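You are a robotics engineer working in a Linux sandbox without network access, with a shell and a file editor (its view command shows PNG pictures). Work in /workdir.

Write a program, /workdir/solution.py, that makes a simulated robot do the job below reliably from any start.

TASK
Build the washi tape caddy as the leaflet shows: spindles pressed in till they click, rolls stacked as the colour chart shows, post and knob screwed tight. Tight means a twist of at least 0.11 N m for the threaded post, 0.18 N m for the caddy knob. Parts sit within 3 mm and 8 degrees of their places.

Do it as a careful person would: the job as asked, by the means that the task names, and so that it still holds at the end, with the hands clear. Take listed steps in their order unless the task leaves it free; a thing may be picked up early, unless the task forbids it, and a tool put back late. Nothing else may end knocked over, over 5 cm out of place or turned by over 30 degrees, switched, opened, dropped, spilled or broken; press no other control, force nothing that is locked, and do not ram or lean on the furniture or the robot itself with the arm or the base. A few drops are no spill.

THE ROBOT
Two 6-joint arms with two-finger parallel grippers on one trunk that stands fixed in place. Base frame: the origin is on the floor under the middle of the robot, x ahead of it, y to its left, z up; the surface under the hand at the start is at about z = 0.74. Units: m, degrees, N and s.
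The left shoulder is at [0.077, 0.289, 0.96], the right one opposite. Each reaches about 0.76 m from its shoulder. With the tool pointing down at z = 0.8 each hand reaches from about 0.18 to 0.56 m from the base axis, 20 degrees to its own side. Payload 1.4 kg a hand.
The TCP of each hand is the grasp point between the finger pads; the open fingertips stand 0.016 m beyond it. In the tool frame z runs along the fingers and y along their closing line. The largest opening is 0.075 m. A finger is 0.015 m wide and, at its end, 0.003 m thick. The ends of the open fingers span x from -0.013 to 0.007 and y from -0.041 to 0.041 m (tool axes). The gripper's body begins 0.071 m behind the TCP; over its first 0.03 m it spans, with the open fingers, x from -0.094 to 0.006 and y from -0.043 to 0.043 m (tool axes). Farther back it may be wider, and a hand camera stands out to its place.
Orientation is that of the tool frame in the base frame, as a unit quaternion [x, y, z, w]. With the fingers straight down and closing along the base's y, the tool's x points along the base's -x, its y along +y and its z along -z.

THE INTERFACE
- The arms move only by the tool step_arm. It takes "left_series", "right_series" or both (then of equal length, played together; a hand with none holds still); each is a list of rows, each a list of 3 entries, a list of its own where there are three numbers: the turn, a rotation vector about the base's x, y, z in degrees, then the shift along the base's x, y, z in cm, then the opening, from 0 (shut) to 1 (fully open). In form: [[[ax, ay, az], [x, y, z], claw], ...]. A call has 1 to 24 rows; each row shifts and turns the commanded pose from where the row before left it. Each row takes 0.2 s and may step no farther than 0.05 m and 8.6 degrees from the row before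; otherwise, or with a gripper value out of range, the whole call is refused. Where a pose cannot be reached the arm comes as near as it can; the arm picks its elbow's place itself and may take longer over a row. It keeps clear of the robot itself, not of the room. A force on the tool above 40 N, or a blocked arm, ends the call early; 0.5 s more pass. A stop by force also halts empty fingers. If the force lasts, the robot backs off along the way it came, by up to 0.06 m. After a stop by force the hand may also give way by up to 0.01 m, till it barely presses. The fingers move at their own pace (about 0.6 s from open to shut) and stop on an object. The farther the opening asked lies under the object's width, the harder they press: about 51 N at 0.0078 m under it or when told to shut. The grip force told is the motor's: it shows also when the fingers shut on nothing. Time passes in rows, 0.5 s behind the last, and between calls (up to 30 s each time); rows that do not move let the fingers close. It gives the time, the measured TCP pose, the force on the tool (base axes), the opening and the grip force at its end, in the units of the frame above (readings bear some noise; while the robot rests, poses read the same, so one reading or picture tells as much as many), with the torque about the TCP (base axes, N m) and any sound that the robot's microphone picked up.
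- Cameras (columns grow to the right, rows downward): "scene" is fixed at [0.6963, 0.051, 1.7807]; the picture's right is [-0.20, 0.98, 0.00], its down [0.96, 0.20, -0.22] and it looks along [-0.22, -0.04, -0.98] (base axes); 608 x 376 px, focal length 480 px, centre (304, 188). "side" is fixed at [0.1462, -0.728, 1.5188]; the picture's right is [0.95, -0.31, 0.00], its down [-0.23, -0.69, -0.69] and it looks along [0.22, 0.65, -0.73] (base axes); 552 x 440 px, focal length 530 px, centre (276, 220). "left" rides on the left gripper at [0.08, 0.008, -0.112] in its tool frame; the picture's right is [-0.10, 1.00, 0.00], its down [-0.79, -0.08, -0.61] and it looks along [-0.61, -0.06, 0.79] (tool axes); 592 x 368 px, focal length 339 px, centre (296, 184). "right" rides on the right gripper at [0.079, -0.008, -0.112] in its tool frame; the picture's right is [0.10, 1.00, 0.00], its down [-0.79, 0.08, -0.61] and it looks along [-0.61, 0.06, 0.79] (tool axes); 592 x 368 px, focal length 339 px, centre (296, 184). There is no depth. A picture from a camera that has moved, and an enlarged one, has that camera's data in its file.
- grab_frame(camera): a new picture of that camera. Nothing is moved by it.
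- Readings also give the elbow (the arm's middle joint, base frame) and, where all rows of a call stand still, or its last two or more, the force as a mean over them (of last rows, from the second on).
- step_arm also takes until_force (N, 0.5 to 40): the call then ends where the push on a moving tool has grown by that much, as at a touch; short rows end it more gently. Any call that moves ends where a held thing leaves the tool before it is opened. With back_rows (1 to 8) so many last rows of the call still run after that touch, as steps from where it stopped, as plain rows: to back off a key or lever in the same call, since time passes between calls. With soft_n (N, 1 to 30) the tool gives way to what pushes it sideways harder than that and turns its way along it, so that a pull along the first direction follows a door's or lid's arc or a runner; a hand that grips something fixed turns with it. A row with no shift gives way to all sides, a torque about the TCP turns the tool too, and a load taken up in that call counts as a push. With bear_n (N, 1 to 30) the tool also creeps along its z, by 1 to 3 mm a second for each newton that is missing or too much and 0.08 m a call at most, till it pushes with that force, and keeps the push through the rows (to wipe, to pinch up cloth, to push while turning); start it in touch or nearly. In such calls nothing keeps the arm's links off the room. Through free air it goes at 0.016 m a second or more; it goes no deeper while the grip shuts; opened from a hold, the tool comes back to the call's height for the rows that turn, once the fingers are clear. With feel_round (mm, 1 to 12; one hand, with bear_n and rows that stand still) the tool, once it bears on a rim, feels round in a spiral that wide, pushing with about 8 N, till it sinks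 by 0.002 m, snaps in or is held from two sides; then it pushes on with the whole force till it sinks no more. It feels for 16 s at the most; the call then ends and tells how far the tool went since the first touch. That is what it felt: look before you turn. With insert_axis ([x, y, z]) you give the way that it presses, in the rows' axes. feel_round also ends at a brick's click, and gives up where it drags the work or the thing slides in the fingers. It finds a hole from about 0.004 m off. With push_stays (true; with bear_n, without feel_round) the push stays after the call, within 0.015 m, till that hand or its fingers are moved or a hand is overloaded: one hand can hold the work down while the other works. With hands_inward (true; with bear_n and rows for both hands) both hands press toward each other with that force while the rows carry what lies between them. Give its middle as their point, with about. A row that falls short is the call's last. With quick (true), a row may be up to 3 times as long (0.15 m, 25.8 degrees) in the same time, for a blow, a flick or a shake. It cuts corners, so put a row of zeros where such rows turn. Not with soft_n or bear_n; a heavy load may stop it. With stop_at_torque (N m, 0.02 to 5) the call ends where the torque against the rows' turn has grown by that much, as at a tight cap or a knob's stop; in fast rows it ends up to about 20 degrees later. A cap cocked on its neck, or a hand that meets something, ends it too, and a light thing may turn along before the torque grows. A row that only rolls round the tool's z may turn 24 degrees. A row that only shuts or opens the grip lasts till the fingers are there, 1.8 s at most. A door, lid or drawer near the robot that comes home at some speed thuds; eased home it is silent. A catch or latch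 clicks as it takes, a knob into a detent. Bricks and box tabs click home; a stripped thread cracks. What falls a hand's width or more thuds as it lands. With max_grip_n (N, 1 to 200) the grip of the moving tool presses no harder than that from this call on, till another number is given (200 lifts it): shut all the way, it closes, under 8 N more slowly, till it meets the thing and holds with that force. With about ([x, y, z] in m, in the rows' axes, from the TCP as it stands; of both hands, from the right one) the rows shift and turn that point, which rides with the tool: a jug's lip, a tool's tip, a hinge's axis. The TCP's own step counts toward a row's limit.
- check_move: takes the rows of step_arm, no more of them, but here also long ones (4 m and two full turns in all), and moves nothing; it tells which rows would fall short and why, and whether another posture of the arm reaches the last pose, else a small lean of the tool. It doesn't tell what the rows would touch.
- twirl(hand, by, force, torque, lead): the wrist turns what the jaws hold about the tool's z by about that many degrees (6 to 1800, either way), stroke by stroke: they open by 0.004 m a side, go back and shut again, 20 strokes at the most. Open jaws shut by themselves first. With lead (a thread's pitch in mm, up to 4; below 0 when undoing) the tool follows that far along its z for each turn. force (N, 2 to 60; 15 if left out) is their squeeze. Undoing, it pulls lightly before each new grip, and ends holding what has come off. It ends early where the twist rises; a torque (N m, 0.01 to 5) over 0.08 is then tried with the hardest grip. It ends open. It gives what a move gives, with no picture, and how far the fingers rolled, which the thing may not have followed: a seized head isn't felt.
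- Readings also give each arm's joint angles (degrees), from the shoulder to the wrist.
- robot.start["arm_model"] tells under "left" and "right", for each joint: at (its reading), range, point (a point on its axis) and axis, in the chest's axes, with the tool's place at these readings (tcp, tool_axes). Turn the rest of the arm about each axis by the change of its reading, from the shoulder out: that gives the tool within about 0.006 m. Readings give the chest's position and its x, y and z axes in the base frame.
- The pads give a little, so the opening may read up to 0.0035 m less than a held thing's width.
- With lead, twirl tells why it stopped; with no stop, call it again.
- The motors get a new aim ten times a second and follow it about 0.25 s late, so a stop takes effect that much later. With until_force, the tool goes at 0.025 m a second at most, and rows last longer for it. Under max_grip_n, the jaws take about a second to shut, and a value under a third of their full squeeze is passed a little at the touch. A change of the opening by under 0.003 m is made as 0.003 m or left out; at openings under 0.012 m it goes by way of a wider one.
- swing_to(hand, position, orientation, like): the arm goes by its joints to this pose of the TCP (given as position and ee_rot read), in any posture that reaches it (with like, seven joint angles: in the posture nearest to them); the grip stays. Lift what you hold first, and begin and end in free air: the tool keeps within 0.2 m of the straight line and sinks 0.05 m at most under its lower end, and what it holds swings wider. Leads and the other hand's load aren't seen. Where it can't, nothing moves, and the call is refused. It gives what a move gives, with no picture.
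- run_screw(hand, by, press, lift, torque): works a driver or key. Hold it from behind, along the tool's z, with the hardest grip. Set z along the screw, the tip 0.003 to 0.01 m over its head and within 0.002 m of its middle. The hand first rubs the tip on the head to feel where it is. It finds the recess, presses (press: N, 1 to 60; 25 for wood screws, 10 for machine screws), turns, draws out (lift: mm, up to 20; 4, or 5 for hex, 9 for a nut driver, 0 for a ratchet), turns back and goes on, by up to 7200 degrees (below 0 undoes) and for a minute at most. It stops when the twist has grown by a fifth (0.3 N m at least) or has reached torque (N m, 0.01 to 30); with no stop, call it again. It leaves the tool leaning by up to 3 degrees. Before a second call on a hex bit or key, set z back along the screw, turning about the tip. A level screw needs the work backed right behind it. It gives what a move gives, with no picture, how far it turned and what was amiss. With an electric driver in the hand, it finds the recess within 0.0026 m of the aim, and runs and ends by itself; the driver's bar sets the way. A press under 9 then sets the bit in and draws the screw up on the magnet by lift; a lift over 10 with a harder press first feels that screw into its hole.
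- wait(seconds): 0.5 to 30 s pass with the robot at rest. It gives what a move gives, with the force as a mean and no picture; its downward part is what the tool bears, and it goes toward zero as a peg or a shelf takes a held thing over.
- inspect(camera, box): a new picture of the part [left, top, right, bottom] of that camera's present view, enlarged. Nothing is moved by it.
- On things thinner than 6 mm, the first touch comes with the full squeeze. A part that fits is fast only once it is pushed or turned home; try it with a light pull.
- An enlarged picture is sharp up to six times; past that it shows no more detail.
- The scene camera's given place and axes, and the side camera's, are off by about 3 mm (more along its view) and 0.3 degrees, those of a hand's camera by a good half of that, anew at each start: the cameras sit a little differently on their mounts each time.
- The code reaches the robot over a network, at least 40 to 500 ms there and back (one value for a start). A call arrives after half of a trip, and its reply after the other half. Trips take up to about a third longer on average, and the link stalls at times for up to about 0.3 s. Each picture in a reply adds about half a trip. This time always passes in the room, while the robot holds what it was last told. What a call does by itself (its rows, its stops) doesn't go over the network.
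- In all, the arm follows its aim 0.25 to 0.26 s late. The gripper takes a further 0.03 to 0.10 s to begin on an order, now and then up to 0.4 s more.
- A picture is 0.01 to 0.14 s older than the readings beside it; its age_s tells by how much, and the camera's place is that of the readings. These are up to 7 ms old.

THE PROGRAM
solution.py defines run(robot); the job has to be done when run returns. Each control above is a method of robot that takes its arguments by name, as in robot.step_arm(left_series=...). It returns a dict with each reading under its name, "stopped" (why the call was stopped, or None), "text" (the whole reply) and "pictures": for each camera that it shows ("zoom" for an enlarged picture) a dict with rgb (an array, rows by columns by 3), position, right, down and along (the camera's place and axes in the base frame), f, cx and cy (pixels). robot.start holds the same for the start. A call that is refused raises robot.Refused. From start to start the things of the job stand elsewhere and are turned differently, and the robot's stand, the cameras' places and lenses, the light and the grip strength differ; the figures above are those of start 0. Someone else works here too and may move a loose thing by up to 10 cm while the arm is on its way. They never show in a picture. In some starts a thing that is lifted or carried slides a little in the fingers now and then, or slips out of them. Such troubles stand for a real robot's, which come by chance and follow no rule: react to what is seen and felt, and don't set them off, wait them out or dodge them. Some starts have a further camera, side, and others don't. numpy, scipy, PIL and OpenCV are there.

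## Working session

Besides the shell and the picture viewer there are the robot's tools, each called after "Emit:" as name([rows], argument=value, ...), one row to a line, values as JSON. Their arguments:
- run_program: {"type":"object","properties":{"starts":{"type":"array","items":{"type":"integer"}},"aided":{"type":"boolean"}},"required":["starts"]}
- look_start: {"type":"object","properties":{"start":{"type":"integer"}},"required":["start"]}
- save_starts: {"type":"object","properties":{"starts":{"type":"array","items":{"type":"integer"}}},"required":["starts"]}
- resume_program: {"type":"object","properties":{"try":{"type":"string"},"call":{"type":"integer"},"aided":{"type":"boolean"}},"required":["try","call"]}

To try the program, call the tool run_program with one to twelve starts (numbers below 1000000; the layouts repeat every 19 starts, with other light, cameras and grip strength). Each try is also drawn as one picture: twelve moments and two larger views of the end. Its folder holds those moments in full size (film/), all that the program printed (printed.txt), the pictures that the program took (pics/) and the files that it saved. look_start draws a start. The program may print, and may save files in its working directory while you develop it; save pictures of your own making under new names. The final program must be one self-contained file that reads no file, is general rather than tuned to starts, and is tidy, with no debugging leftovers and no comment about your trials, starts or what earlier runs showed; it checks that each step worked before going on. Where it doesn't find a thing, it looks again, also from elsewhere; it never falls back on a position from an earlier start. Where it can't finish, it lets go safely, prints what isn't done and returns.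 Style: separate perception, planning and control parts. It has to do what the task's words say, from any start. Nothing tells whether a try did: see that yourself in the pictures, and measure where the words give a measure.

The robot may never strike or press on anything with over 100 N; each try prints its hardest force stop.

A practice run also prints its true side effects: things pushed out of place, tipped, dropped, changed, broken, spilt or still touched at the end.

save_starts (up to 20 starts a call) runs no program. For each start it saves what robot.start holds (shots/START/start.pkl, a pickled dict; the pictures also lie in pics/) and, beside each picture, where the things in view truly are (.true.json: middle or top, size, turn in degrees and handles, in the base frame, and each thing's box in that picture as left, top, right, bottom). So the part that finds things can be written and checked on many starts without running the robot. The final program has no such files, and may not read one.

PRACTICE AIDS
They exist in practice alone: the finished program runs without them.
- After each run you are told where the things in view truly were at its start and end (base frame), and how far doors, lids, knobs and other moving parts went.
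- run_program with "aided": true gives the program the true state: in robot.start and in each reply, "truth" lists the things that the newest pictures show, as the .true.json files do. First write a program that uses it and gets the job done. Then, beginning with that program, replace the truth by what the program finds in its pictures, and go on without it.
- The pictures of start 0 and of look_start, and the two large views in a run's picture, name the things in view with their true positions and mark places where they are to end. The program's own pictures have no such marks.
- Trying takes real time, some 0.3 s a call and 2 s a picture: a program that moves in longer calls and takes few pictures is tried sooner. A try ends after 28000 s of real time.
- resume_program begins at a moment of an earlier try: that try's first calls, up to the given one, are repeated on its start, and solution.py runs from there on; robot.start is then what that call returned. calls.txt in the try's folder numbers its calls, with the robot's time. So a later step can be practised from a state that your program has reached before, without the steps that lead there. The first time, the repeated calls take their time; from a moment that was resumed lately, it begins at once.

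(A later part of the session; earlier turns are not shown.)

```bash
cd /workdir && cat src/40_survey.py src/45_calibrate.py
```

```text
class Scene:
    """What is known to stand on the table."""

    def __init__(self):
        self.parts = []

    def all(self, shape):
        return [part for part in self.parts if part.shape is shape]

    def the(self, shape):
        return self.all(shape)[0]

    def near(self, place, radius, but=()):
        return [part for part in self.parts
                if part not in but and length(part.middle - place) < radius + part.shape.extent]

    def floors(self):
        return [part for part in self.parts if part.shape in (MAT, RACK, BASE)]

    def ground(self, points):
        """The height of the surface that a thing would rest on at these points."""
        flat = np.array(points, float).reshape(-1, 3)
        heights = np.full(len(flat), TABLE_HEIGHT)
        for floor in self.floors():
            flat[:, 2] = floor.pose[2, 3] - 2.5 * MM
            heights = np.where(floor.gap(flat) < 0, np.maximum(heights, floor.pose[2, 3]), heights)
        return heights.reshape(np.shape(points)[:-1])

    def settled(self, part):
        """The part as it comes to rest at its place: flat, or tipped over the mat's edge."""
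        skin = apply(part.pose, part.shape.skin(3 * MM)) - part.middle

        def height(rotation):
            points = skin @ rotation.T
            return float((self.ground(points + part.middle) - points[:, 2]).max())

        best, lowest = np.eye(3), height(np.eye(3))
        under = self.ground(skin[skin[:, 2] < skin[:, 2].min() + 4 * MM] + part.middle)
        if np.ptp(under) > 0 and self.all(MAT):
            for axis in np.r_[self.the(MAT).pose[:3, :2].T, -self.the(MAT).pose[:3, :2].T]:
                for tilt in np.arange(2, 29, 2) * DEG:
                    level = height(turn(axis * tilt))
                    if level < lowest - 0.2 * MM:
                        best, lowest = turn(axis * tilt), level
        centre = np.r_[part.middle[:2], lowest]
        return part.at(frame(centre, best) @ frame(-part.middle) @ part.pose)

    def crowded(self, part):
        """Whether the part would be inside a known one."""
        skin = apply(part.pose, part.shape.skin(6 * MM) * 0.75 + part.shape.middle * 0.25)
        return any(other.gap(skin).min() < -1.5 * MM for other in self.near(part.middle, part.shape.extent)
                   if other.shape not in (MAT, CHART, RACK))


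def rest_guesses(scene, part, eye):
    """Where along its line of sight a spotted part may rest, and how it would lie there."""
    if isinstance(part.shape, Slab) or part.shape is BASE:
        return [part]
    if part.shape is SPINDLE and part.axis[2] > 0.9:
        holes = [apply(rack.pose, hole) for rack in scene.all(RACK) for hole in RACK_HOLES]
        return [part.at(frame(hole)) for hole in holes if length(hole - part.pose[:3, 3]) < 8 * MM]
    if part.shape is PLATE:
        return [part]
    guesses = []
    for level in sorted({TABLE_HEIGHT, *(floor.pose[2, 3] for floor in scene.floors())}):
        sight = (part.middle - eye) / (part.middle[2] - eye[2])
        moved = part.at(shifted(part.pose, sight * (level - TopView.LEVEL)))
        for nudge in np.array([(0, 0, 0), (3, 3, 0), (-3, -3, 0), (3, -3, 0), (-3, 3, 0)]) * MM:
            if abs(scene.ground(moved.middle + nudge) - level) < MM:
                rested = scene.settled(moved.at(shifted(moved.pose, nudge)))
                back = part.middle + sight * (rested.middle[2] - part.middle[2]) - rested.middle
                guess = rested.at(shifted(rested.pose, back))
                if all(angle_between(guess.axis, other.axis) > 5 * DEG
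                       or abs(guess.middle[2] - other.middle[2]) > 2.5 * MM for other in guesses):
                    guesses.append(guess)
    return guesses


def rest_doubt(part, shift):
    """How far off a resting part may be, if its place is known to within shift (MM)."""
    slope = angle_between(part.axis, Z)
    tipped = min(slope, abs(slope - np.pi / 2), np.pi - slope) > 1.5 * DEG
    tilt, rise = (5, 2) if tipped else (0.3, 0.3)
    spin = 0.3 if isinstance(part.shape, Turned) and not part.shape.holes and abs(part.axis[2]) > 0.7 else 5
    return spread([tilt, tilt, spin], [shift, shift, rise])


def refit(scene, part, views, doubt, reach, blockers=()):
    """The part moved onto its edges in the views, and the fit that did it."""
    others = [other for other in scene.near(part.middle, 0.12, [part]) if other.shape not in (MAT, CHART)]
    fit = fit_edges([part], views, part.middle, doubt, reach, [*others, *blockers])
    return part.at(fit.motion @ part.pose), fit


def tint(scene, part, points, views, blockers=()):
    """The colour at some points of a part, in logarithms, against the mat's in the same light."""
    ring = part.middle + np.concatenate([(part.shape.extent * share + 12 * MM) * around(np.arange(36) * 10 * DEG)
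                                         for share in (1.0, 1.25, 1.5)])
    ring[:, 2] = scene.ground(ring)
    ring = ring[(ring[:, 2] < TopView.LEVEL + MM) & (scene.the(CHART).gap(ring) > 2 * MM)]
    for blocker in (*scene.near(part.middle, 0.2, [part, scene.the(MAT)]), *blockers):
        points, ring = (spots[~blocker.hides(spots, views[0].eye)] for spots in (points, ring))
    tints = []
    for view in views:
        own, ground = points[view.shows(points)], ring[view.shows(ring)]
        if len(own) > 2 and len(ground) > 5:
            light = np.log(view.colours(ground) + 20) - (ground[:, 2:] < TABLE_HEIGHT + MM) * TABLE_TINT
            tints.extend(np.log(view.colours(own) + 20) - np.median(light, axis=0))
    return np.median(tints, axis=0) if tints else None


TABLE_TINT = np.array([0.02, -0.06, -0.18])
TINTS = {"black": (-0.92, -0.87, -0.78), "brown": (-0.21, -0.44, -0.65), "grey": (-0.11, -0.05, 0.0),
         "white": (0.26, 0.28, 0.30), "red": (0.09, -0.68, -0.66), "orange": (0.22, -0.20, -0.77),
         "yellow": (0.24, 0.18, -0.69), "pink": (0.23, -0.05, 0.12), "purple": (-0.24, -0.52, 0.12),
         "blue": (-0.74, -0.41, 0.12), "teal": (-0.84, 0.03, 0.08), "green": (-0.58, -0.01, -0.49)}


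def name_colours(tints, names):
    """Gives each tint a different one of the names; None where none is near enough."""
    misses = np.linalg.norm(np.array(tints)[:, None] - np.array([TINTS[name] for name in names]), axis=2)
    named = [None] * len(tints)
    for row, column in zip(*linear_sum_assignment(np.minimum(misses, 0.8) ** 2)):
        if misses[row, column] < 0.55:
            named[row] = names[column]
    return named


def read_chart(scene, views, blockers=()):
    """The colours of each stack from the bottom up, or None if the chart can't be read."""
    chart = scene.the(CHART)
    ends = np.array([(x, y, 0) for x in (-4, -2, 0, 2, 4) for y in (-27.2, -26.2, 26.2, 27.2)]) * MM
    cells = [X * x + Y * y for y in CHART_COLUMNS.values() for x in CHART_ROWS]
    for pose in (chart.pose, chart.pose @ frame(rotation=turn(Z * np.pi))):
        tints = [tint(scene, chart, apply(pose, centre + ends), views, blockers) for centre in cells]
        if all(cell is not None for cell in tints):
            names = name_colours(tints, list(TINTS))
            if None not in names:
                return {stack: names[4 * k:4 * k + 4] for k, stack in enumerate(CHART_COLUMNS)}
    return None


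def leaflet_behind(mat):
    """The leaflet leans back from a line just behind the mat."""
    back = mat.pose[:3, 0] * np.sign(mat.pose[0, 0])
    rotation = turn(Z * bearing(back)) @ turn(Y * -61 * DEG)
    foot = np.r_[(mat.pose[:3, 3] + back * (MAT.size[0] / 2 + 0.03))[:2], TABLE_HEIGHT]
    return Part(LEAFLET, frame(foot + rotation[:, 0] * LEAFLET.size[0] / 2, rotation))


class Search:
    """Looks through views from one eye for the parts that the scene still lacks."""

    WORKSPACE = ((0.15, -0.58), (0.82, 0.58))
    # Shape, how many there are, the least merit, and the ways that it lies: (tilt, turns, sweep, rise, patch).
    USUAL = [(MAT, 1, 0.45, [(0, 120, 180, -MAT_HEIGHT, 1.2)]),
             (CHART, 1, 0.55, [(0, 120, 360, 0, 1.2)]),
             (BASE, 1, 0.5, [(0, 12, 120, 0, 0.3)]),
             (RACK, 1, 0.58, [(0, 45, 180, 0, 1.2)]),
             (PLATE, 1, 0.5, [(0, 20, 120, 8 * MM, 0.3)]),
             (ROLL, 12, 0.55, [(0, 1, 360, 0, 0.2)]),
             (SPINDLE, 3, 0.42, [(90, 45, 360, 0, 0.25), (0, 1, 360, 2 * MM, 0.05)]),
             (POST, 1, 0.58, [(0, 1, 360, 0, 0.05)]),
             (KNOB, 1, 0.4, [(0, 1, 360, 0, 0.2)])]
    FALLEN = [(PLATE, 1, 0.5, [(0, 20, 120, 0, 0.3), (0, 20, 120, -MAT_HEIGHT, 0.3)]),
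              (ROLL, 12, 0.5, [(90, 18, 180, 0, 0.2)]),
              (POST, 1, 0.5, [(90, 45, 360, 0, 0.25)]),
              (KNOB, 1, 0.42, [(90, 24, 360, 0, 0.2), (180, 1, 360, 0, 0.2)])]

    def __init__(self, scene, views, blockers=(), region=WORKSPACE):
        self.scene, self.views, self.region = scene, views, region
        self.blockers = [ROBOT_BENCH, *blockers]
        self.nearness = float(np.clip(views[0].eye[2] - TABLE_HEIGHT, 0.3, 1.0))
        self.tops = {}

    def top(self, shape):
        coarse = isinstance(shape, Slab)
        if coarse not in self.tops:
            self.tops[coarse] = TopView(self.views, self.region, *((3 * MM, 0.42) if coarse else (1.5 * MM, 0.11)))
            self.tops[coarse].erase([part for part in self.scene.parts if not (coarse and part.shape is MAT)])
        self.tops[coarse].blank(self.blockers + [leaflet_behind(mat) for mat in self.scene.all(MAT)])
        return self.tops[coarse]

    def run(self, wanted):
        for shape, count, least, ways in wanted:
            lacking = count - len(self.scene.all(shape))
            if lacking > 0 and (shape is MAT or self.scene.all(MAT)):
                found = [pair for way in ways for pair in self.spot(shape, way, lacking)]
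                self.take(shape, [part for merit, part in sorted(found, key=lambda pair: -pair[0]) if merit > least], lacking)

    def take(self, shape, candidates, lacking):
        taken = []
        for part in candidates:
            if len(taken) < lacking and not self.scene.crowded(part):
                taken.append(part)
                self.scene.parts.append(part)
        if shape is ROLL and taken:
            self.name_rolls(taken)
        for top in self.tops.values():
            top.erase([part for part in taken if part.shape is not MAT])

    def name_rolls(self, rolls):
        tints = {roll: tint(self.scene, roll, roll.face, self.views, self.blockers) for roll in rolls}
        tints = {roll: value for roll, value in tints.items() if value is not None}
        free = [name for name in TINTS if all(roll.colour != name for roll in self.scene.all(ROLL))]
        for roll, name in zip(tints, name_colours(list(tints.values()), free) if tints else ()):
            roll.colour = name
        self.scene.parts = [part for part in self.scene.parts if part.shape is not ROLL or part.colour]

    def spot(self, shape, way, lacking):
        """The places where a shape is seen to lie in one way, as (merit, part)."""
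        top, tried, found = self.top(shape), [], []
        likeness = top.paleness(self.scene.the(MAT)) if shape in (SPINDLE, KNOB) else None
        parts = [Part(shape, pose) for pose in resting_poses(shape, *way[:4])]
        for score, part in top.matches(parts, way[4] * self.nearness, likeness):
            if len(tried) == 3 + lacking + 2 * (shape is SPINDLE) * lacking:
                break
            if all(length(part.middle - other.middle) > 15 * MM or part.axis @ other.axis < 0.7 for other in tried):
                guesses = [guess for guess in rest_guesses(self.scene, part, top.eye) if not self.scene.crowded(guess)]
                fits = [refit(self.scene, guess, self.views, rest_doubt(guess, 3), 2 * top.cell, self.blockers)
                        for guess in guesses]
                if fits:
                    tried.append(part)
                    part, fit = max(fits, key=lambda pair: pair[1].support)
                    found.append(((fit.support + score) / 2, part))
        return found


def locate_camera(parts, view, blockers, wide):
    """Where a camera truly is, from known parts in its picture: (pose, fit).

    With wide, the view's own pose may be off by ten degrees.
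    """
    pivot = view.eye + view.pose[:3, 2] * 0.14
    starts = rough_motions(parts, view, blockers, pivot) if wide else [None]
    fits = [fit_edges(parts, [view], pivot, spread(4, 12), 8 * MM, blockers, start) for start in starts]
    fit = max(fits, key=lambda fit: fit.support)
    return inverse(fit.motion) @ view.pose, fit


def rough_motions(parts, view, blockers, pivot):
    """The likeliest few turns of the parts about the eye that lay their edges on the picture's."""
    spots = np.stack(np.meshgrid(*(np.arange(1, side, 2.0) for side in view.size)), -1)
    field = np.pad(edge_field(view.tones(spots, 2.2), 0.05), 1)
    rows = visible_edges(parts, view.eye)
    rows = thinned(rows[view.shows(rows[:, :3], -40)], 500)
    if len(rows) < 20:
        return [None]
    _, normals = picture_normals(view, rows)
    weights = ((normals[:, 1] - 1j * normals[:, 0]) ** 2).astype(np.complex64)
    for blocker in blockers:
        far = view.eye + 0.4 * np.dstack([(spots - view.centre) / view.focal, np.ones(spots.shape[:2])]) @ view.pose[:3, :3].T
        field[1:-1, 1:-1][blocker.hides(far.reshape(-1, 3), view.eye).reshape(spots.shape[:2])] = 0
    pans = np.arange(-11, 11.1, 0.8) * DEG
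    turns = Rotation.from_rotvec([(a, b, 0) for a in pans for b in pans]).as_matrix().astype(np.float32)
    found = []
    for roll, depth in itertools.product(np.arange(-9, 10, 2) * DEG, (-0.015, 0, 0.015)):
        local = (view.local(rows[:, :3]) @ turn(Z * roll).T + Z * depth).astype(np.float32)
        moved = turns @ local.T
        pixels = (view.focal * moved[:, :2] / moved[:, 2:] + view.centre[:, None]) / 2 + 1
        column, row = (np.clip(pixels[:, k], 0, field.shape[1 - k] - 1).astype(int) for k in (0, 1))
        scores = (field[row, column] @ weights).real
        best = turns[scores.argmax()].astype(float)
        found.append((scores.max(), view.pose @ frame(best @ Z * depth, best @ turn(Z * roll)) @ inverse(view.pose)))
    found.sort(key=lambda pair: -pair[0])
    return [difference(motion @ frame(pivot), frame(pivot)) for _, motion in found[:3]]


class Calibration:
    """How one arm truly stands when its motors give a reading, learnt from its camera.

    The unknowns are an offset of each joint, the place of the arm on its stand and that of
    the camera on the hand.
    """

    PRIOR = np.r_[[4 * DEG] * 6, [0.8 * DEG] * 3, [8 * MM] * 3, [0.2 * DEG] * 3, [0.2 * MM] * 2, 0.4 * MM]

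    def __init__(self, linkage, camera):
        self.linkage, self.told_camera, self.mount = linkage, camera, camera
        self.sightings, self.mountings, self.covariance = [], [], np.diag(self.PRIOR ** 2)
        self.adopt(np.zeros(18))

    def adopt(self, values):
        self.values, self.offsets = values, values[:6]
        self.stand = twist(values[6:12], self.linkage.origin)
        self.camera = twist(values[12:], np.zeros(3)) @ self.mount

    def true(self, read):
        return self.stand @ self.linkage.tool(self.linkage.joints(read) + self.offsets)

    def joints(self, true):
        """The joint readings at which the tool is truly at these poses."""
        return self.linkage.joints(inverse(self.stand) @ true) - self.offsets

    def slack(self, joints):
        return np.minimum(self.linkage.slack(joints), self.linkage.slack(joints + self.offsets))

    def doubt(self, read):
        """How uncertain the camera's turn is at a reading, in radians."""
        values, slopes = self.values, []
        now = self.true(read) @ self.camera
        for step in np.eye(18) * 1e-4:
            self.adopt(values + step)
            slopes.append(difference(self.true(read) @ self.camera, now)[:3] / 1e-4)
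        self.adopt(values)
        return float(np.sqrt(np.trace(np.transpose(slopes) @ self.covariance @ slopes)))

    def see_fingers(self, picture, opening):
        """Takes in where the empty fingers show, which tells how the camera sits on the hand."""
        fit = fit_edges([Part(Fingers(opening), np.eye(4))], [View(picture, self.told_camera)],
                        self.told_camera[:3, 3], spread(0.2, 2), 3.5 * MM)
        if fit.support > 0.7:
            self.mountings.append(difference(fit.motion, np.eye(4)))
            self.mount = inverse(twist(np.median(self.mountings, axis=0), np.zeros(3))) @ self.told_camera
            self.adopt(self.values)

    def learn(self, read, camera, fit):
        """Takes in where the camera truly was at a reading."""
        covariance = fit.covariance + spread(0.12, 0.5)
        pivot = inverse(camera) @ frame(apply(inverse(fit.motion), fit.pivot))
        self.sightings.append((read, pivot, camera @ pivot, np.linalg.cholesky(np.linalg.inv(covariance)).T))
        result = least_squares(self.misses, self.values / self.PRIOR, loss="soft_l1", f_scale=2.0)
        self.adopt(result.x * self.PRIOR)
        self.covariance = np.linalg.inv(result.jac.T @ result.jac) * np.outer(self.PRIOR, self.PRIOR)

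    def misses(self, scaled):
        self.adopt(scaled * self.PRIOR)
        cameras = self.true(np.array([read for read, *_ in self.sightings])) @ self.camera
        return np.concatenate([scaled] + [weight @ difference(seen, camera @ pivot) for camera, (_, pivot, seen, weight)
                                          in zip(cameras, self.sightings)])
```

```bash
cd /workdir && cat src/50_plan.py src/60_arm.py
```

```text
# ======================================================================================
# PLANNING
# ======================================================================================

def room(balls, obstacles):
    """The least gap between the things about and each set of balls (x, y, z, radius).

    The surfaces that parts rest on count as a little farther: fingertips have to go near them.
    """
    flat = balls.reshape(-1, 4)
    gaps = np.minimum(flat[:, 2] - flat[:, 3] - TABLE_HEIGHT + 2 * MM, 0.03)
    for part in obstacles:
        near = np.flatnonzero(((flat[:, :3] - part.middle) ** 2).sum(1) < (part.shape.extent + 0.03 + flat[:, 3]) ** 2)
        if len(near):
            allowance = 2 * MM * (part.shape in (MAT, CHART, BASE)) - 6 * MM * (part.shape in (BENCH, LEAFLET))
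            gaps[near] = np.minimum(gaps[near], part.gap(flat[near, :3]) - flat[near, 3] + allowance)
    return gaps.reshape(balls.shape[:-1]).min(-1)


def placed(poses, balls):
    """Balls in the tool's frame, at each of the tool's poses."""
    points = balls[:, :3] @ np.swapaxes(poses[..., :3, :3], -1, -2) + poses[..., None, :3, 3]
    return np.concatenate([points, np.broadcast_to(balls[:, 3:], points.shape[:-1] + (1,))], -1)


def raised(poses, height):
    poses = poses.copy()
    poses[..., 2, 3] += height
    return poses


def spins(angles):
    """Turns about z, as poses."""
    return np.array([frame(rotation=turn(Z * angle)) for angle in angles])


def bounds(parts, margin):
    """The corners of a box round some parts."""
    skin = np.concatenate([apply(part.pose, part.shape.skin(12 * MM)) for part in parts])
    return np.array(list(itertools.product(*zip(skin.min(0) - margin, skin.max(0) + margin))))


class Grasps:
    """The ways to hold a shape, as poses of the tool in the shape's frame.

    Each may be turned about the shape's axis by any of the turns, which changes nothing
    for the shape.
    """

    def __init__(self, shape, width, squeeze, points, pad, leans, floor=-100, turns=36, slides=(0,), screws=False):
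        """points: (x, z, cost) on the shape, which meet the fingers at the tool's z = pad; all in MM.

        The fingertips stay above the height floor of the shape. It may be let go short of its
        goal by any of the slides.
        """
        self.width, self.squeeze, self.screws = width * MM, squeeze, screws
        self.turns = spins(np.arange(turns) * 2 * np.pi / turns)
        self.releases = np.concatenate([raised(self.turns, slide * MM) for slide in slides])
        tips = np.array([(-7, 0, 16), (5.5, 0, 16)]) * MM
        holds, costs = [], []
        for (x, z, cost), lean in itertools.product(points, leans):
            hold = frame(np.array([x, 0, z]) * MM, tool_turn(0, lean * DEG)) @ frame(np.array([1, 0, -pad]) * MM)
            hold = raised(hold, max(floor * MM - apply(hold, tips)[:, 2].min(), 0))
            if (shape.gap(apply(hold, Gripper.BULK[:, :3])) - Gripper.BULK[:, 3]).min() > 0:
                holds.append(frame(rotation=turn(Z * np.pi * (x < 0))) @ hold)
                costs.append(cost + abs(lean) / 100 + 0.6 * (screws and abs(lean) > 50))
        self.holds, self.costs = np.array(holds), np.array(costs)


ALL_ROUND = [*range(-135, -44, 10), *range(0, 76, 5), *range(85, 136, 10)]
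GRASPS = {
    ROLL: Grasps(ROLL, 40, 15, [(0, 9, 0), (0, 12.5, 0.6)], 9, range(-30, 56, 5), floor=2, slides=(0, 14, 28)),
    SPINDLE: Grasps(SPINDLE, 23, 45, [(0, 44, 0), (0, 54, 0.3), (0, 33, 0.1), (0, 22, 0.6)], 9, ALL_ROUND),
    POST: Grasps(POST, 20, 45, [(0, 48, 0), (0, 34, 0.4)], 10, ALL_ROUND, screws=True),
    KNOB: Grasps(KNOB, 32, 45, [(0, 22, 0)], 7, ALL_ROUND, screws=True),
    PLATE: Grasps(PLATE, 32, 30, [(32, 4, 0), (-32, 4, 0), (43, 4, 0.4), (-43, 4, 0.4)], 10, range(-30, 56, 5),
                  floor=-2.5, turns=3),
}


class Stances:
    """The poses from which one arm can hold a part where it is, and what each costs."""

    LEAST_SLACK, LEAST_ROOM, EASY = 2.5 * DEG, 3 * MM, 2.5

    def __init__(self, calibration, part, obstacles, lift, margin, holds=None, turns=None):
        """The hand comes down by lift, its fingers open by margin on each side of the part."""
        grasps = GRASPS[part.shape]
        holds, turns = grasps.holds if holds is None else holds, grasps.turns if turns is None else turns
        self.poses = part.pose @ turns[None] @ holds[:, None]
        self.costs, self.surcharges = np.full(self.poses.shape[:2], np.inf), np.zeros(len(holds))
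        usable = np.flatnonzero((abs(self.poses[..., 2, 1]) < 0.45) & (self.poses[..., 2, 2] < -0.2))
        poses = self.poses.reshape(-1, 4, 4)[usable]
        slack = np.min([calibration.slack(calibration.joints(raised(poses, height))) for height in (0, lift)], axis=0)
        usable, poses, slack = (values[slack > self.LEAST_SLACK] for values in (usable, poses, slack))
        if len(usable):
            obstacles = [other for other in obstacles if length(other.middle - part.middle) < 0.27 + other.shape.extent]
            gaps = room(placed(poses, Gripper.balls(grasps.width + 2 * margin)), obstacles)
            cramped = np.minimum(1.5 * np.exp(-(gaps - self.LEAST_ROOM) / (2.5 * MM)), 100)
            self.costs.flat[usable] = cramped + 3 * np.exp(-slack / (6 * DEG)) + (poses[:, 2, 1] / 0.3) ** 2
            self.costs += turns[:, 2, 3] / (10 * MM)

    @property
    def best(self):
        """For each hold, the cost of its best turn."""
        return self.costs.min(1) + self.surcharges

    def pose(self, hold):
        return self.poses[hold, self.costs[hold].argmin()]


class Transfer:
    """How one hand takes a part to a goal: the tool's pose at the part, and what it all costs."""

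    def __init__(self, hand, pick, goal, cost):
        self.hand, self.pick, self.goal, self.cost = hand, pick, goal, cost


class Planner:
    """Chooses hands, grasps and ways among the things of a scene."""

    PICK_LIFT, PICK_MARGIN, PLACE_MARGIN = 45 * MM, 6 * MM, 3 * MM
    FAIR_COST, RELAY_COST, WORST_COST = 5.0, 1.5, 40.0
    SIDE_LIMIT = 0.63

    def __init__(self, scene, calibrations):
        self.scene, self.calibrations = scene, calibrations
        self.fixtures, self.lookouts, self.idlers = [ROBOT_BENCH], {}, {}

    def take_stock(self):
        """Notes what stays on the table for good, and where each arm waits while the other works."""
        self.fixtures = [ROBOT_BENCH, leaflet_behind(self.scene.the(MAT))]
        self.fixtures += [Part(POST_PIN, post.pose) for post in self.scene.all(POST)]
        self.fixtures += [Part(PLATE_RISER, plate.pose) for plate in self.scene.all(PLATE)]
        for hand, other in zip(HANDS, HANDS[::-1]):
            linkage = self.calibrations[hand].linkage
            self.lookouts[hand] = joints = self.lookout(hand, self.scene.the(BASE).pose[:3, 3] + Z * 0.04)
            balls = np.r_[linkage.balls(joints), placed(linkage.tool(joints), Gripper.balls(0.05)[::3])]
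            self.idlers[other] = Part(Cluster(balls + [0, 0, 0, 0.04]), np.eye(4))

    def obstacles(self, *but):
        return [part for part in self.scene.parts if part not in but] + self.fixtures

    def picks(self, part, but):
        return {hand: Stances(calibration, part, self.obstacles(but) + [self.idlers[hand]], self.PICK_LIFT, self.PICK_MARGIN)
                for hand, calibration in self.calibrations.items()}

    def places(self, hand, part, goal, lift, holds=None):
        grasps = GRASPS[part.shape]
        stances = Stances(self.calibrations[hand], part.at(goal), self.obstacles(part), lift, self.PLACE_MARGIN,
                          holds, grasps.releases)
        if grasps.screws:
            stances.surcharges = np.maximum(30 / ((stances.costs < Stances.EASY).sum(1) + 0.5) - 2, 0)
        return stances

    def stroke(self, hand, part, hold):
        """The tool's poses for turning a part clockwise, as far as the arm can follow; hold is in its frame."""
        angles = np.arange(120, -121, -4) * DEG
        stances = Stances(self.calibrations[hand], part, self.obstacles(part), 12 * MM, self.PICK_MARGIN,
                          hold[None], spins(angles))
        middle = len(angles) // 2
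        limit = max(Stances.EASY, stances.costs[0, middle] + 0.5)
        blocked = np.r_[-1, np.flatnonzero(stances.costs[0] > limit), len(angles)]
        first, last = blocked[blocked < middle].max() + 1, blocked[blocked > middle].min()
        return stances.poses[0, first:last], middle - first

    def choose(self, parts, goal, lift):
        """The part that is easiest to bring to the goal, and its next move."""
        part, transfer = min(((part, self.transfer(part, goal, lift, False)) for part in parts), key=lambda pair: pair[1].cost)
        if transfer.cost > self.FAIR_COST:
            return min(((part, self.transfer(part, goal, lift, True)) for part in parts), key=lambda pair: pair[1].cost)
        return part, transfer

    def transfer(self, part, goal, lift, relay):
        """The next move of a part: to its goal, or with relay to a place from which it can get there."""
        costs = GRASPS[part.shape].costs
        picks = self.picks(part, part)
        places = {hand: self.places(hand, part, goal, lift) for hand in HANDS}

        def cheapest(first, second):
            totals = {hand: first[hand].best + second[hand].best + costs for hand in HANDS}
            hand = min(HANDS, key=lambda hand: totals[hand].min())
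            return hand, first[hand].pose(totals[hand].argmin()), totals[hand].min()

        hand, pick, cost = cheapest(picks, places)
        best = Transfer(hand, pick, goal, cost)
        if relay:
            least = sum(min((ends[hand].best + costs).min() for hand in HANDS) for ends in (picks, places))
            for stop in self.stops(part):
                between = self.picks(part.at(stop), part)
                hand, pick, there = cheapest(picks, between)
                onward = cheapest(between, places)[2]
                if onward < self.FAIR_COST or onward < cost / 2:
                    total = max(there, onward) + self.RELAY_COST
                    best = min(best, Transfer(hand, pick, stop, total), key=lambda transfer: transfer.cost)
                if best.cost < max(self.FAIR_COST, least):
                    break
        return best

    def stops(self, part):
        """Poses in which a part may be set down on the mat, the roomiest first."""
        mat, shape = self.scene.the(MAT), part.shape
        others = [other for other in self.obstacles(part) if other.shape not in (MAT, CHART)]
        spots = np.array([(x, y, mat.pose[2, 3] + 8 * MM)
                          for x in np.arange(0.27, 0.6, 0.015) for y in np.arange(-0.3, 0.301, 0.015)])
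        gaps = np.min([other.gap(spots) for other in others], axis=0)
        rim = np.min(MAT.size[:2] / 2 - abs(apply(inverse(mat.pose), spots)[:, :2]), axis=1)
        merits = np.minimum(gaps - shape.extent, 0.03) - 0.1 * np.linalg.norm(spots[:, :2] - [0.4, 0], axis=1)
        merits[(gaps < 0.6 * shape.extent + 8 * MM) | (rim < 0.5 * shape.extent + 6 * MM)] = -np.inf
        lying = shape is SPINDLE or (shape is POST and part.axis[2] < 0.5)
        for _ in range(10):
            spot = spots[merits.argmax()]
            if np.isfinite(merits.max()):
                ways = (90, 12) if lying else (0, 4, 120) if shape is PLATE else (0,)
                for pose in resting_poses(shape, *ways):
                    pose = shifted(pose, np.r_[spot[:2], mat.pose[2, 3] - TopView.LEVEL])
                    skin = apply(pose, shape.skin(6 * MM))
                    if min(other.gap(skin).min() for other in others) > 8 * MM:
                        yield pose
            merits[np.linalg.norm(spots - spot, axis=1) < 0.05] = -np.inf

    def route(self, hand, start, goal, balls, obstacles):
        """Joint readings from start to goal: straight where there is room, else in an arch."""
        calibration, share = self.calibrations[hand], np.linspace(0, 1, 81)[:, None]
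        linkage, routes = calibration.linkage, []
        low, high = np.minimum(linkage.LOWEST + 3 * DEG, np.minimum(start, goal)), linkage.HIGHEST - 3 * DEG
        high = np.maximum(high, np.maximum(start, goal))
        arches = [(rise, way) for rise in (6, 12, 19, 28) for way in ((0, -1, 0, 0.5, 0, 0), (0, -1.6, 1, 0.5, 0, 0))]
        for rise, way in [(0, np.zeros(6)), *arches]:
            eased = share * share * (3 - 2 * share)
            joints = start + eased * (goal - start) + np.sin(np.pi * share).clip(0) ** 0.8 * rise * DEG * np.array(way)
            joints = np.clip(joints, low, high)
            poses = calibration.stand @ linkage.tool(joints[::2] + calibration.offsets)
            gaps = np.minimum(room(placed(poses, balls), obstacles), room(linkage.balls(joints[::2] + calibration.offsets), obstacles))
            gaps = np.minimum(gaps, self.SIDE_LIMIT - abs(poses[:, 1, 3]))
            gone = np.r_[0, np.cumsum(np.linalg.norm(np.diff(poses[:, :3, 3], axis=0), axis=1))]
            needed = np.minimum(np.minimum(gaps[0] + 0.25 * gone, gaps[-1] + 0.25 * (gone[-1] - gone)), 27 * MM) - 2 * MM
            routes.append(((gaps - needed).min(), joints))
            if routes[-1][0] >= 0:
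                break
        return max(routes, key=lambda route: route[0])[1]

    def parking(self, hand):
        """Joint readings at which the arm is out of the scene camera's way."""
        linkage = self.calibrations[hand].linkage
        yaw = 95 * DEG * np.sign(linkage.origin[1])
        return linkage.joints(frame(np.r_[(linkage.origin + 0.17 * heading(yaw))[:2], 1.0], tool_turn(yaw, 0)))

    def lookout(self, hand, target):
        """Joint readings at which the hand's camera watches a place from the arm's own side."""
        calibration = self.calibrations[hand]
        side, poses = np.sign(calibration.linkage.origin[1]), []
        for x, z in itertools.product(np.arange(0.2, 0.52, 0.03), (1.0, 1.04)):
            eye = np.array([x, side * np.clip(side * target[1] + 0.48, 0.44, 0.55), z])
            sight = target - eye
            lean = angle_between(sight, -Z) - 30 * DEG
            rotation = tool_turn(bearing(sight), lean)
            poses.append(frame(eye - rotation @ calibration.camera[:3, 3], rotation))
        poses = np.array(poses)
        joints = calibration.joints(poses)
        merits = np.minimum(calibration.slack(joints), 12 * DEG) + 0.2 * poses[:, 0, 3]
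        return joints[merits.argmax()]

    def calibration_stances(self, hand, count):
        """Joint readings, as unlike as may be, at which the hand's camera sees the parts from above."""
        calibration, base = self.calibrations[hand], self.scene.the(BASE).pose[:3, 3]
        side = np.sign(calibration.linkage.origin[1])
        grid = itertools.product(np.arange(0.25, base[0] + 0.04, 0.05), np.arange(-0.14, 0.43, 0.08), (0.92, 0.96),
                                 np.arange(-150, 151, 30) * DEG, np.arange(-30, 51, 20) * DEG)
        poses = np.array([frame((x, side * y, z), tool_turn(yaw, lean)) for x, y, z, yaw, lean in grid])
        joints = calibration.linkage.joints(poses)
        eyes, sights = poses[:, :3] @ np.r_[calibration.camera[:3, 3], 1], poses[:, :3, :3] @ [-0.4, 0, 0.92]
        hits = eyes + sights * (base[2] - eyes[:, 2:]) / np.minimum(sights[:, 2:], -0.01) - base
        joints = joints[(calibration.linkage.slack(joints) > 10 * DEG) & (sights[:, 2] < -0.3)
                        & (eyes[:, 0] < base[0] + 0.1) & (abs(hits[:, 0] + 0.05) < 0.15) & (abs(hits[:, 1]) < 0.3)]
        scaled = joints / [1, 0.7, 0.7, 0.7, 0.8, 1.4]
        chosen = [np.linalg.norm(scaled - scaled.mean(0), axis=1).argmin()]
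        while len(chosen) < count:
            chosen.append(np.linalg.norm(scaled[:, None] - scaled[chosen], axis=2).min(1).argmax())
        return joints[chosen]


# ======================================================================================
# CONTROL
# ======================================================================================

class Mishap(Exception):
    """Something went otherwise than planned; the step may be tried anew."""


class Link:
    """The robot, and the last thing that it told."""

    def __init__(self, robot):
        self.robot, self.reply, self.lenses = robot, robot.start, robot.start["pictures"]
        self.clicked = False

    def call(self, control, **arguments):
        self.reply = getattr(self.robot, control)(**arguments)
        self.clicked |= "click" in self.reply["text"]
        return self.reply

    def picture(self, camera, pose=None, points=None):
        """A new picture; enlarged round the points, if any are given, for a camera at that pose."""
        if points is not None:
            whole = View(self.lenses[camera], pose)
            pixels = whole.project(points).clip(0, whole.size)
            low, high = pixels.min(0), pixels.max(0)
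            size = whole.size * max(((high - low) / whole.size).max(), 1 / 6)
            if size[0] < 0.85 * whole.size[0]:
                return self.enlarged(camera, np.clip((low + high - size) / 2, 0, whole.size - size), size)
        return self.robot.grab_frame(camera=camera)["pictures"][camera]

    def enlarged(self, camera, corner, size):
        box = np.r_[corner, corner + size - 1e-6].tolist()
        return self.robot.inspect(camera=camera, box=box)["pictures"]["zoom"]

    def scene_views(self, region):
        """The scene camera's view of a region of the table, in tiles of about a millimetre a pixel."""
        whole = View(self.lenses["scene"])
        corners = np.array([(x, y, TopView.LEVEL) for x, y in itertools.product(*np.transpose(region))])
        pixels = whole.project(corners).clip(0, whole.size)
        zoom = np.clip(np.ceil(whole.local(corners.mean(0))[2] / whole.focal / (0.9 * MM)), 1, 6)
        size, low, high = whole.size / zoom, pixels.min(0), pixels.max(0)
        counts = np.clip(np.ceil((high - low) / size - 0.1), 1, zoom).astype(int)
        first = np.clip(np.round((low + high - counts * size) / 2 * zoom) / zoom, 0, whole.size - counts * size)
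        return [View(self.enlarged("scene", first + size * index, size)) for index in np.ndindex(*counts)]


class Arm:
    """Moves one arm by true poses. drift is the error that its calibration leaves where it now is."""

    PACE, TURN_PACE, MOST_ROWS = 0.045, 8.2 * DEG, 24

    def __init__(self, link, hand):
        self.link, self.hand = link, hand
        shoulder = link.reply["arm_model"][hand]["point"][0]
        self.linkage = Linkage(np.array(link.reply["chest position"]) + [*shoulder[:2], 0])
        self.calibration = Calibration(self.linkage, inverse(self.read) @ View.told_pose(link.lenses[hand]))
        self.drift, self.asked = np.eye(4), self.opening
        self.held, self.grip = None, None

    def told(self, name):
        return self.link.reply[f"{self.hand}_{name}"]

    @property
    def read(self):
        return frame(self.told("position"), Rotation.from_quat(self.told("ee_rot")).as_matrix())

    @property
    def joints(self):
        return self.linkage.joints(self.read)

    @property
    def pose(self):
        return self.drift @ self.calibration.true(self.read)

    @property
    def opening(self):
        return self.told("grip_width")

    @property
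    def gripper(self):
        return Gripper(self.pose, self.opening)

    @property
    def links(self):
        return Part(Cluster(self.linkage.balls(self.joints + self.calibration.offsets)), self.calibration.stand)

    def joints_at(self, poses):
        joints = self.calibration.joints(inverse(self.drift) @ poses)
        if np.isnan(joints).any():
            raise Mishap(f"the {self.hand} arm is too short")
        return joints

    def look(self, points=None):
        """A view through the hand's camera, enlarged round the points."""
        picture = self.link.picture(self.hand, self.pose @ self.calibration.camera, points)
        return View(picture, self.pose @ self.calibration.camera)

    def row(self, step=np.zeros(6)):
        claw = float(np.clip(self.asked / Gripper.FULL_OPENING, 0, 1))
        return [(step[:3] / DEG).tolist(), (step[3:] * 100).tolist(), claw]

    def send(self, rows, **options):
        """Plays rows, and tells why they ended early, if they did."""
        for first in range(0, len(rows), self.MOST_ROWS):
            reply = self.link.call("step_arm", **{f"{self.hand}_series": rows[first:first + self.MOST_ROWS]}, **options)
            if self.held:
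                self.held.pose = self.pose @ self.grip
            if reply["stopped"]:
                return reply["stopped"]
        return None

    def rows_along(self, joints, pace=PACE, ease=0.25):
        """Rows that follow a path of joint readings, slower at its ends."""
        poses = self.linkage.tool(joints)
        turns = Rotation.from_matrix(poses[1:, :3, :3] @ np.swapaxes(poses[:-1, :3, :3], 1, 2)).magnitude()
        shifts = np.linalg.norm(np.diff(poses[:, :3, 3], axis=0), axis=1)
        effort = np.r_[0, np.cumsum(np.maximum(shifts / pace, turns / self.TURN_PACE))]
        share = np.linspace(0, 1, 2 + int((1 + ease) * effort[-1]))
        share -= ease * np.sin(2 * np.pi * share) / (2 * np.pi)
        poses = self.linkage.tool(np.transpose([np.interp(share * effort[-1], effort, joint) for joint in joints.T]))
        return [self.row(difference(pose, last)) for last, pose in zip(poses, poses[1:])]

    def rows_through(self, goals, pace=PACE, start=None, ease=0.25):
        """Rows that go straight from pose to pose."""
        poses = [self.pose if start is None else start]
        for goal in goals:
            step, last = difference(goal, poses[-1]), poses[-1]
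            poses += [stepped(last, share * step) for share in np.linspace(0.1, 1, 10)]
        return self.rows_along(self.joints_at(np.array(poses)), pace, ease)

    def play(self, rows):
        stopped = self.send(rows + [self.row()])
        if stopped:
            raise Mishap(f"the {self.hand} arm was stopped: {stopped}")

    def move(self, *goals, pace=PACE):
        self.play(self.rows_through(goals, pace))

    def sink(self, depth):
        """Lowers the pose that the arm aims at; on something fixed that makes it press."""
        count = 1 + int(abs(depth) / (4 * MM))
        self.play([self.row(np.r_[np.zeros(5), -depth / count])] * count)

    def settle(self, goal, tolerance):
        """Makes up what the soft joints leave a move short of its goal; for use in free air."""
        for _ in range(3):
            miss = difference(goal, self.pose)
            if length(miss[3:]) < tolerance and length(miss[:3]) * 0.05 < tolerance:
                break
            self.move(stepped(self.pose, 0.8 * miss))

    def open(self, width):
        self.asked, self.held = width, None
        self.send([self.row()])

    def shut(self, squeeze):
        self.asked = 0.0
        self.send([self.row()] * 2, max_grip_n=squeeze)
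```

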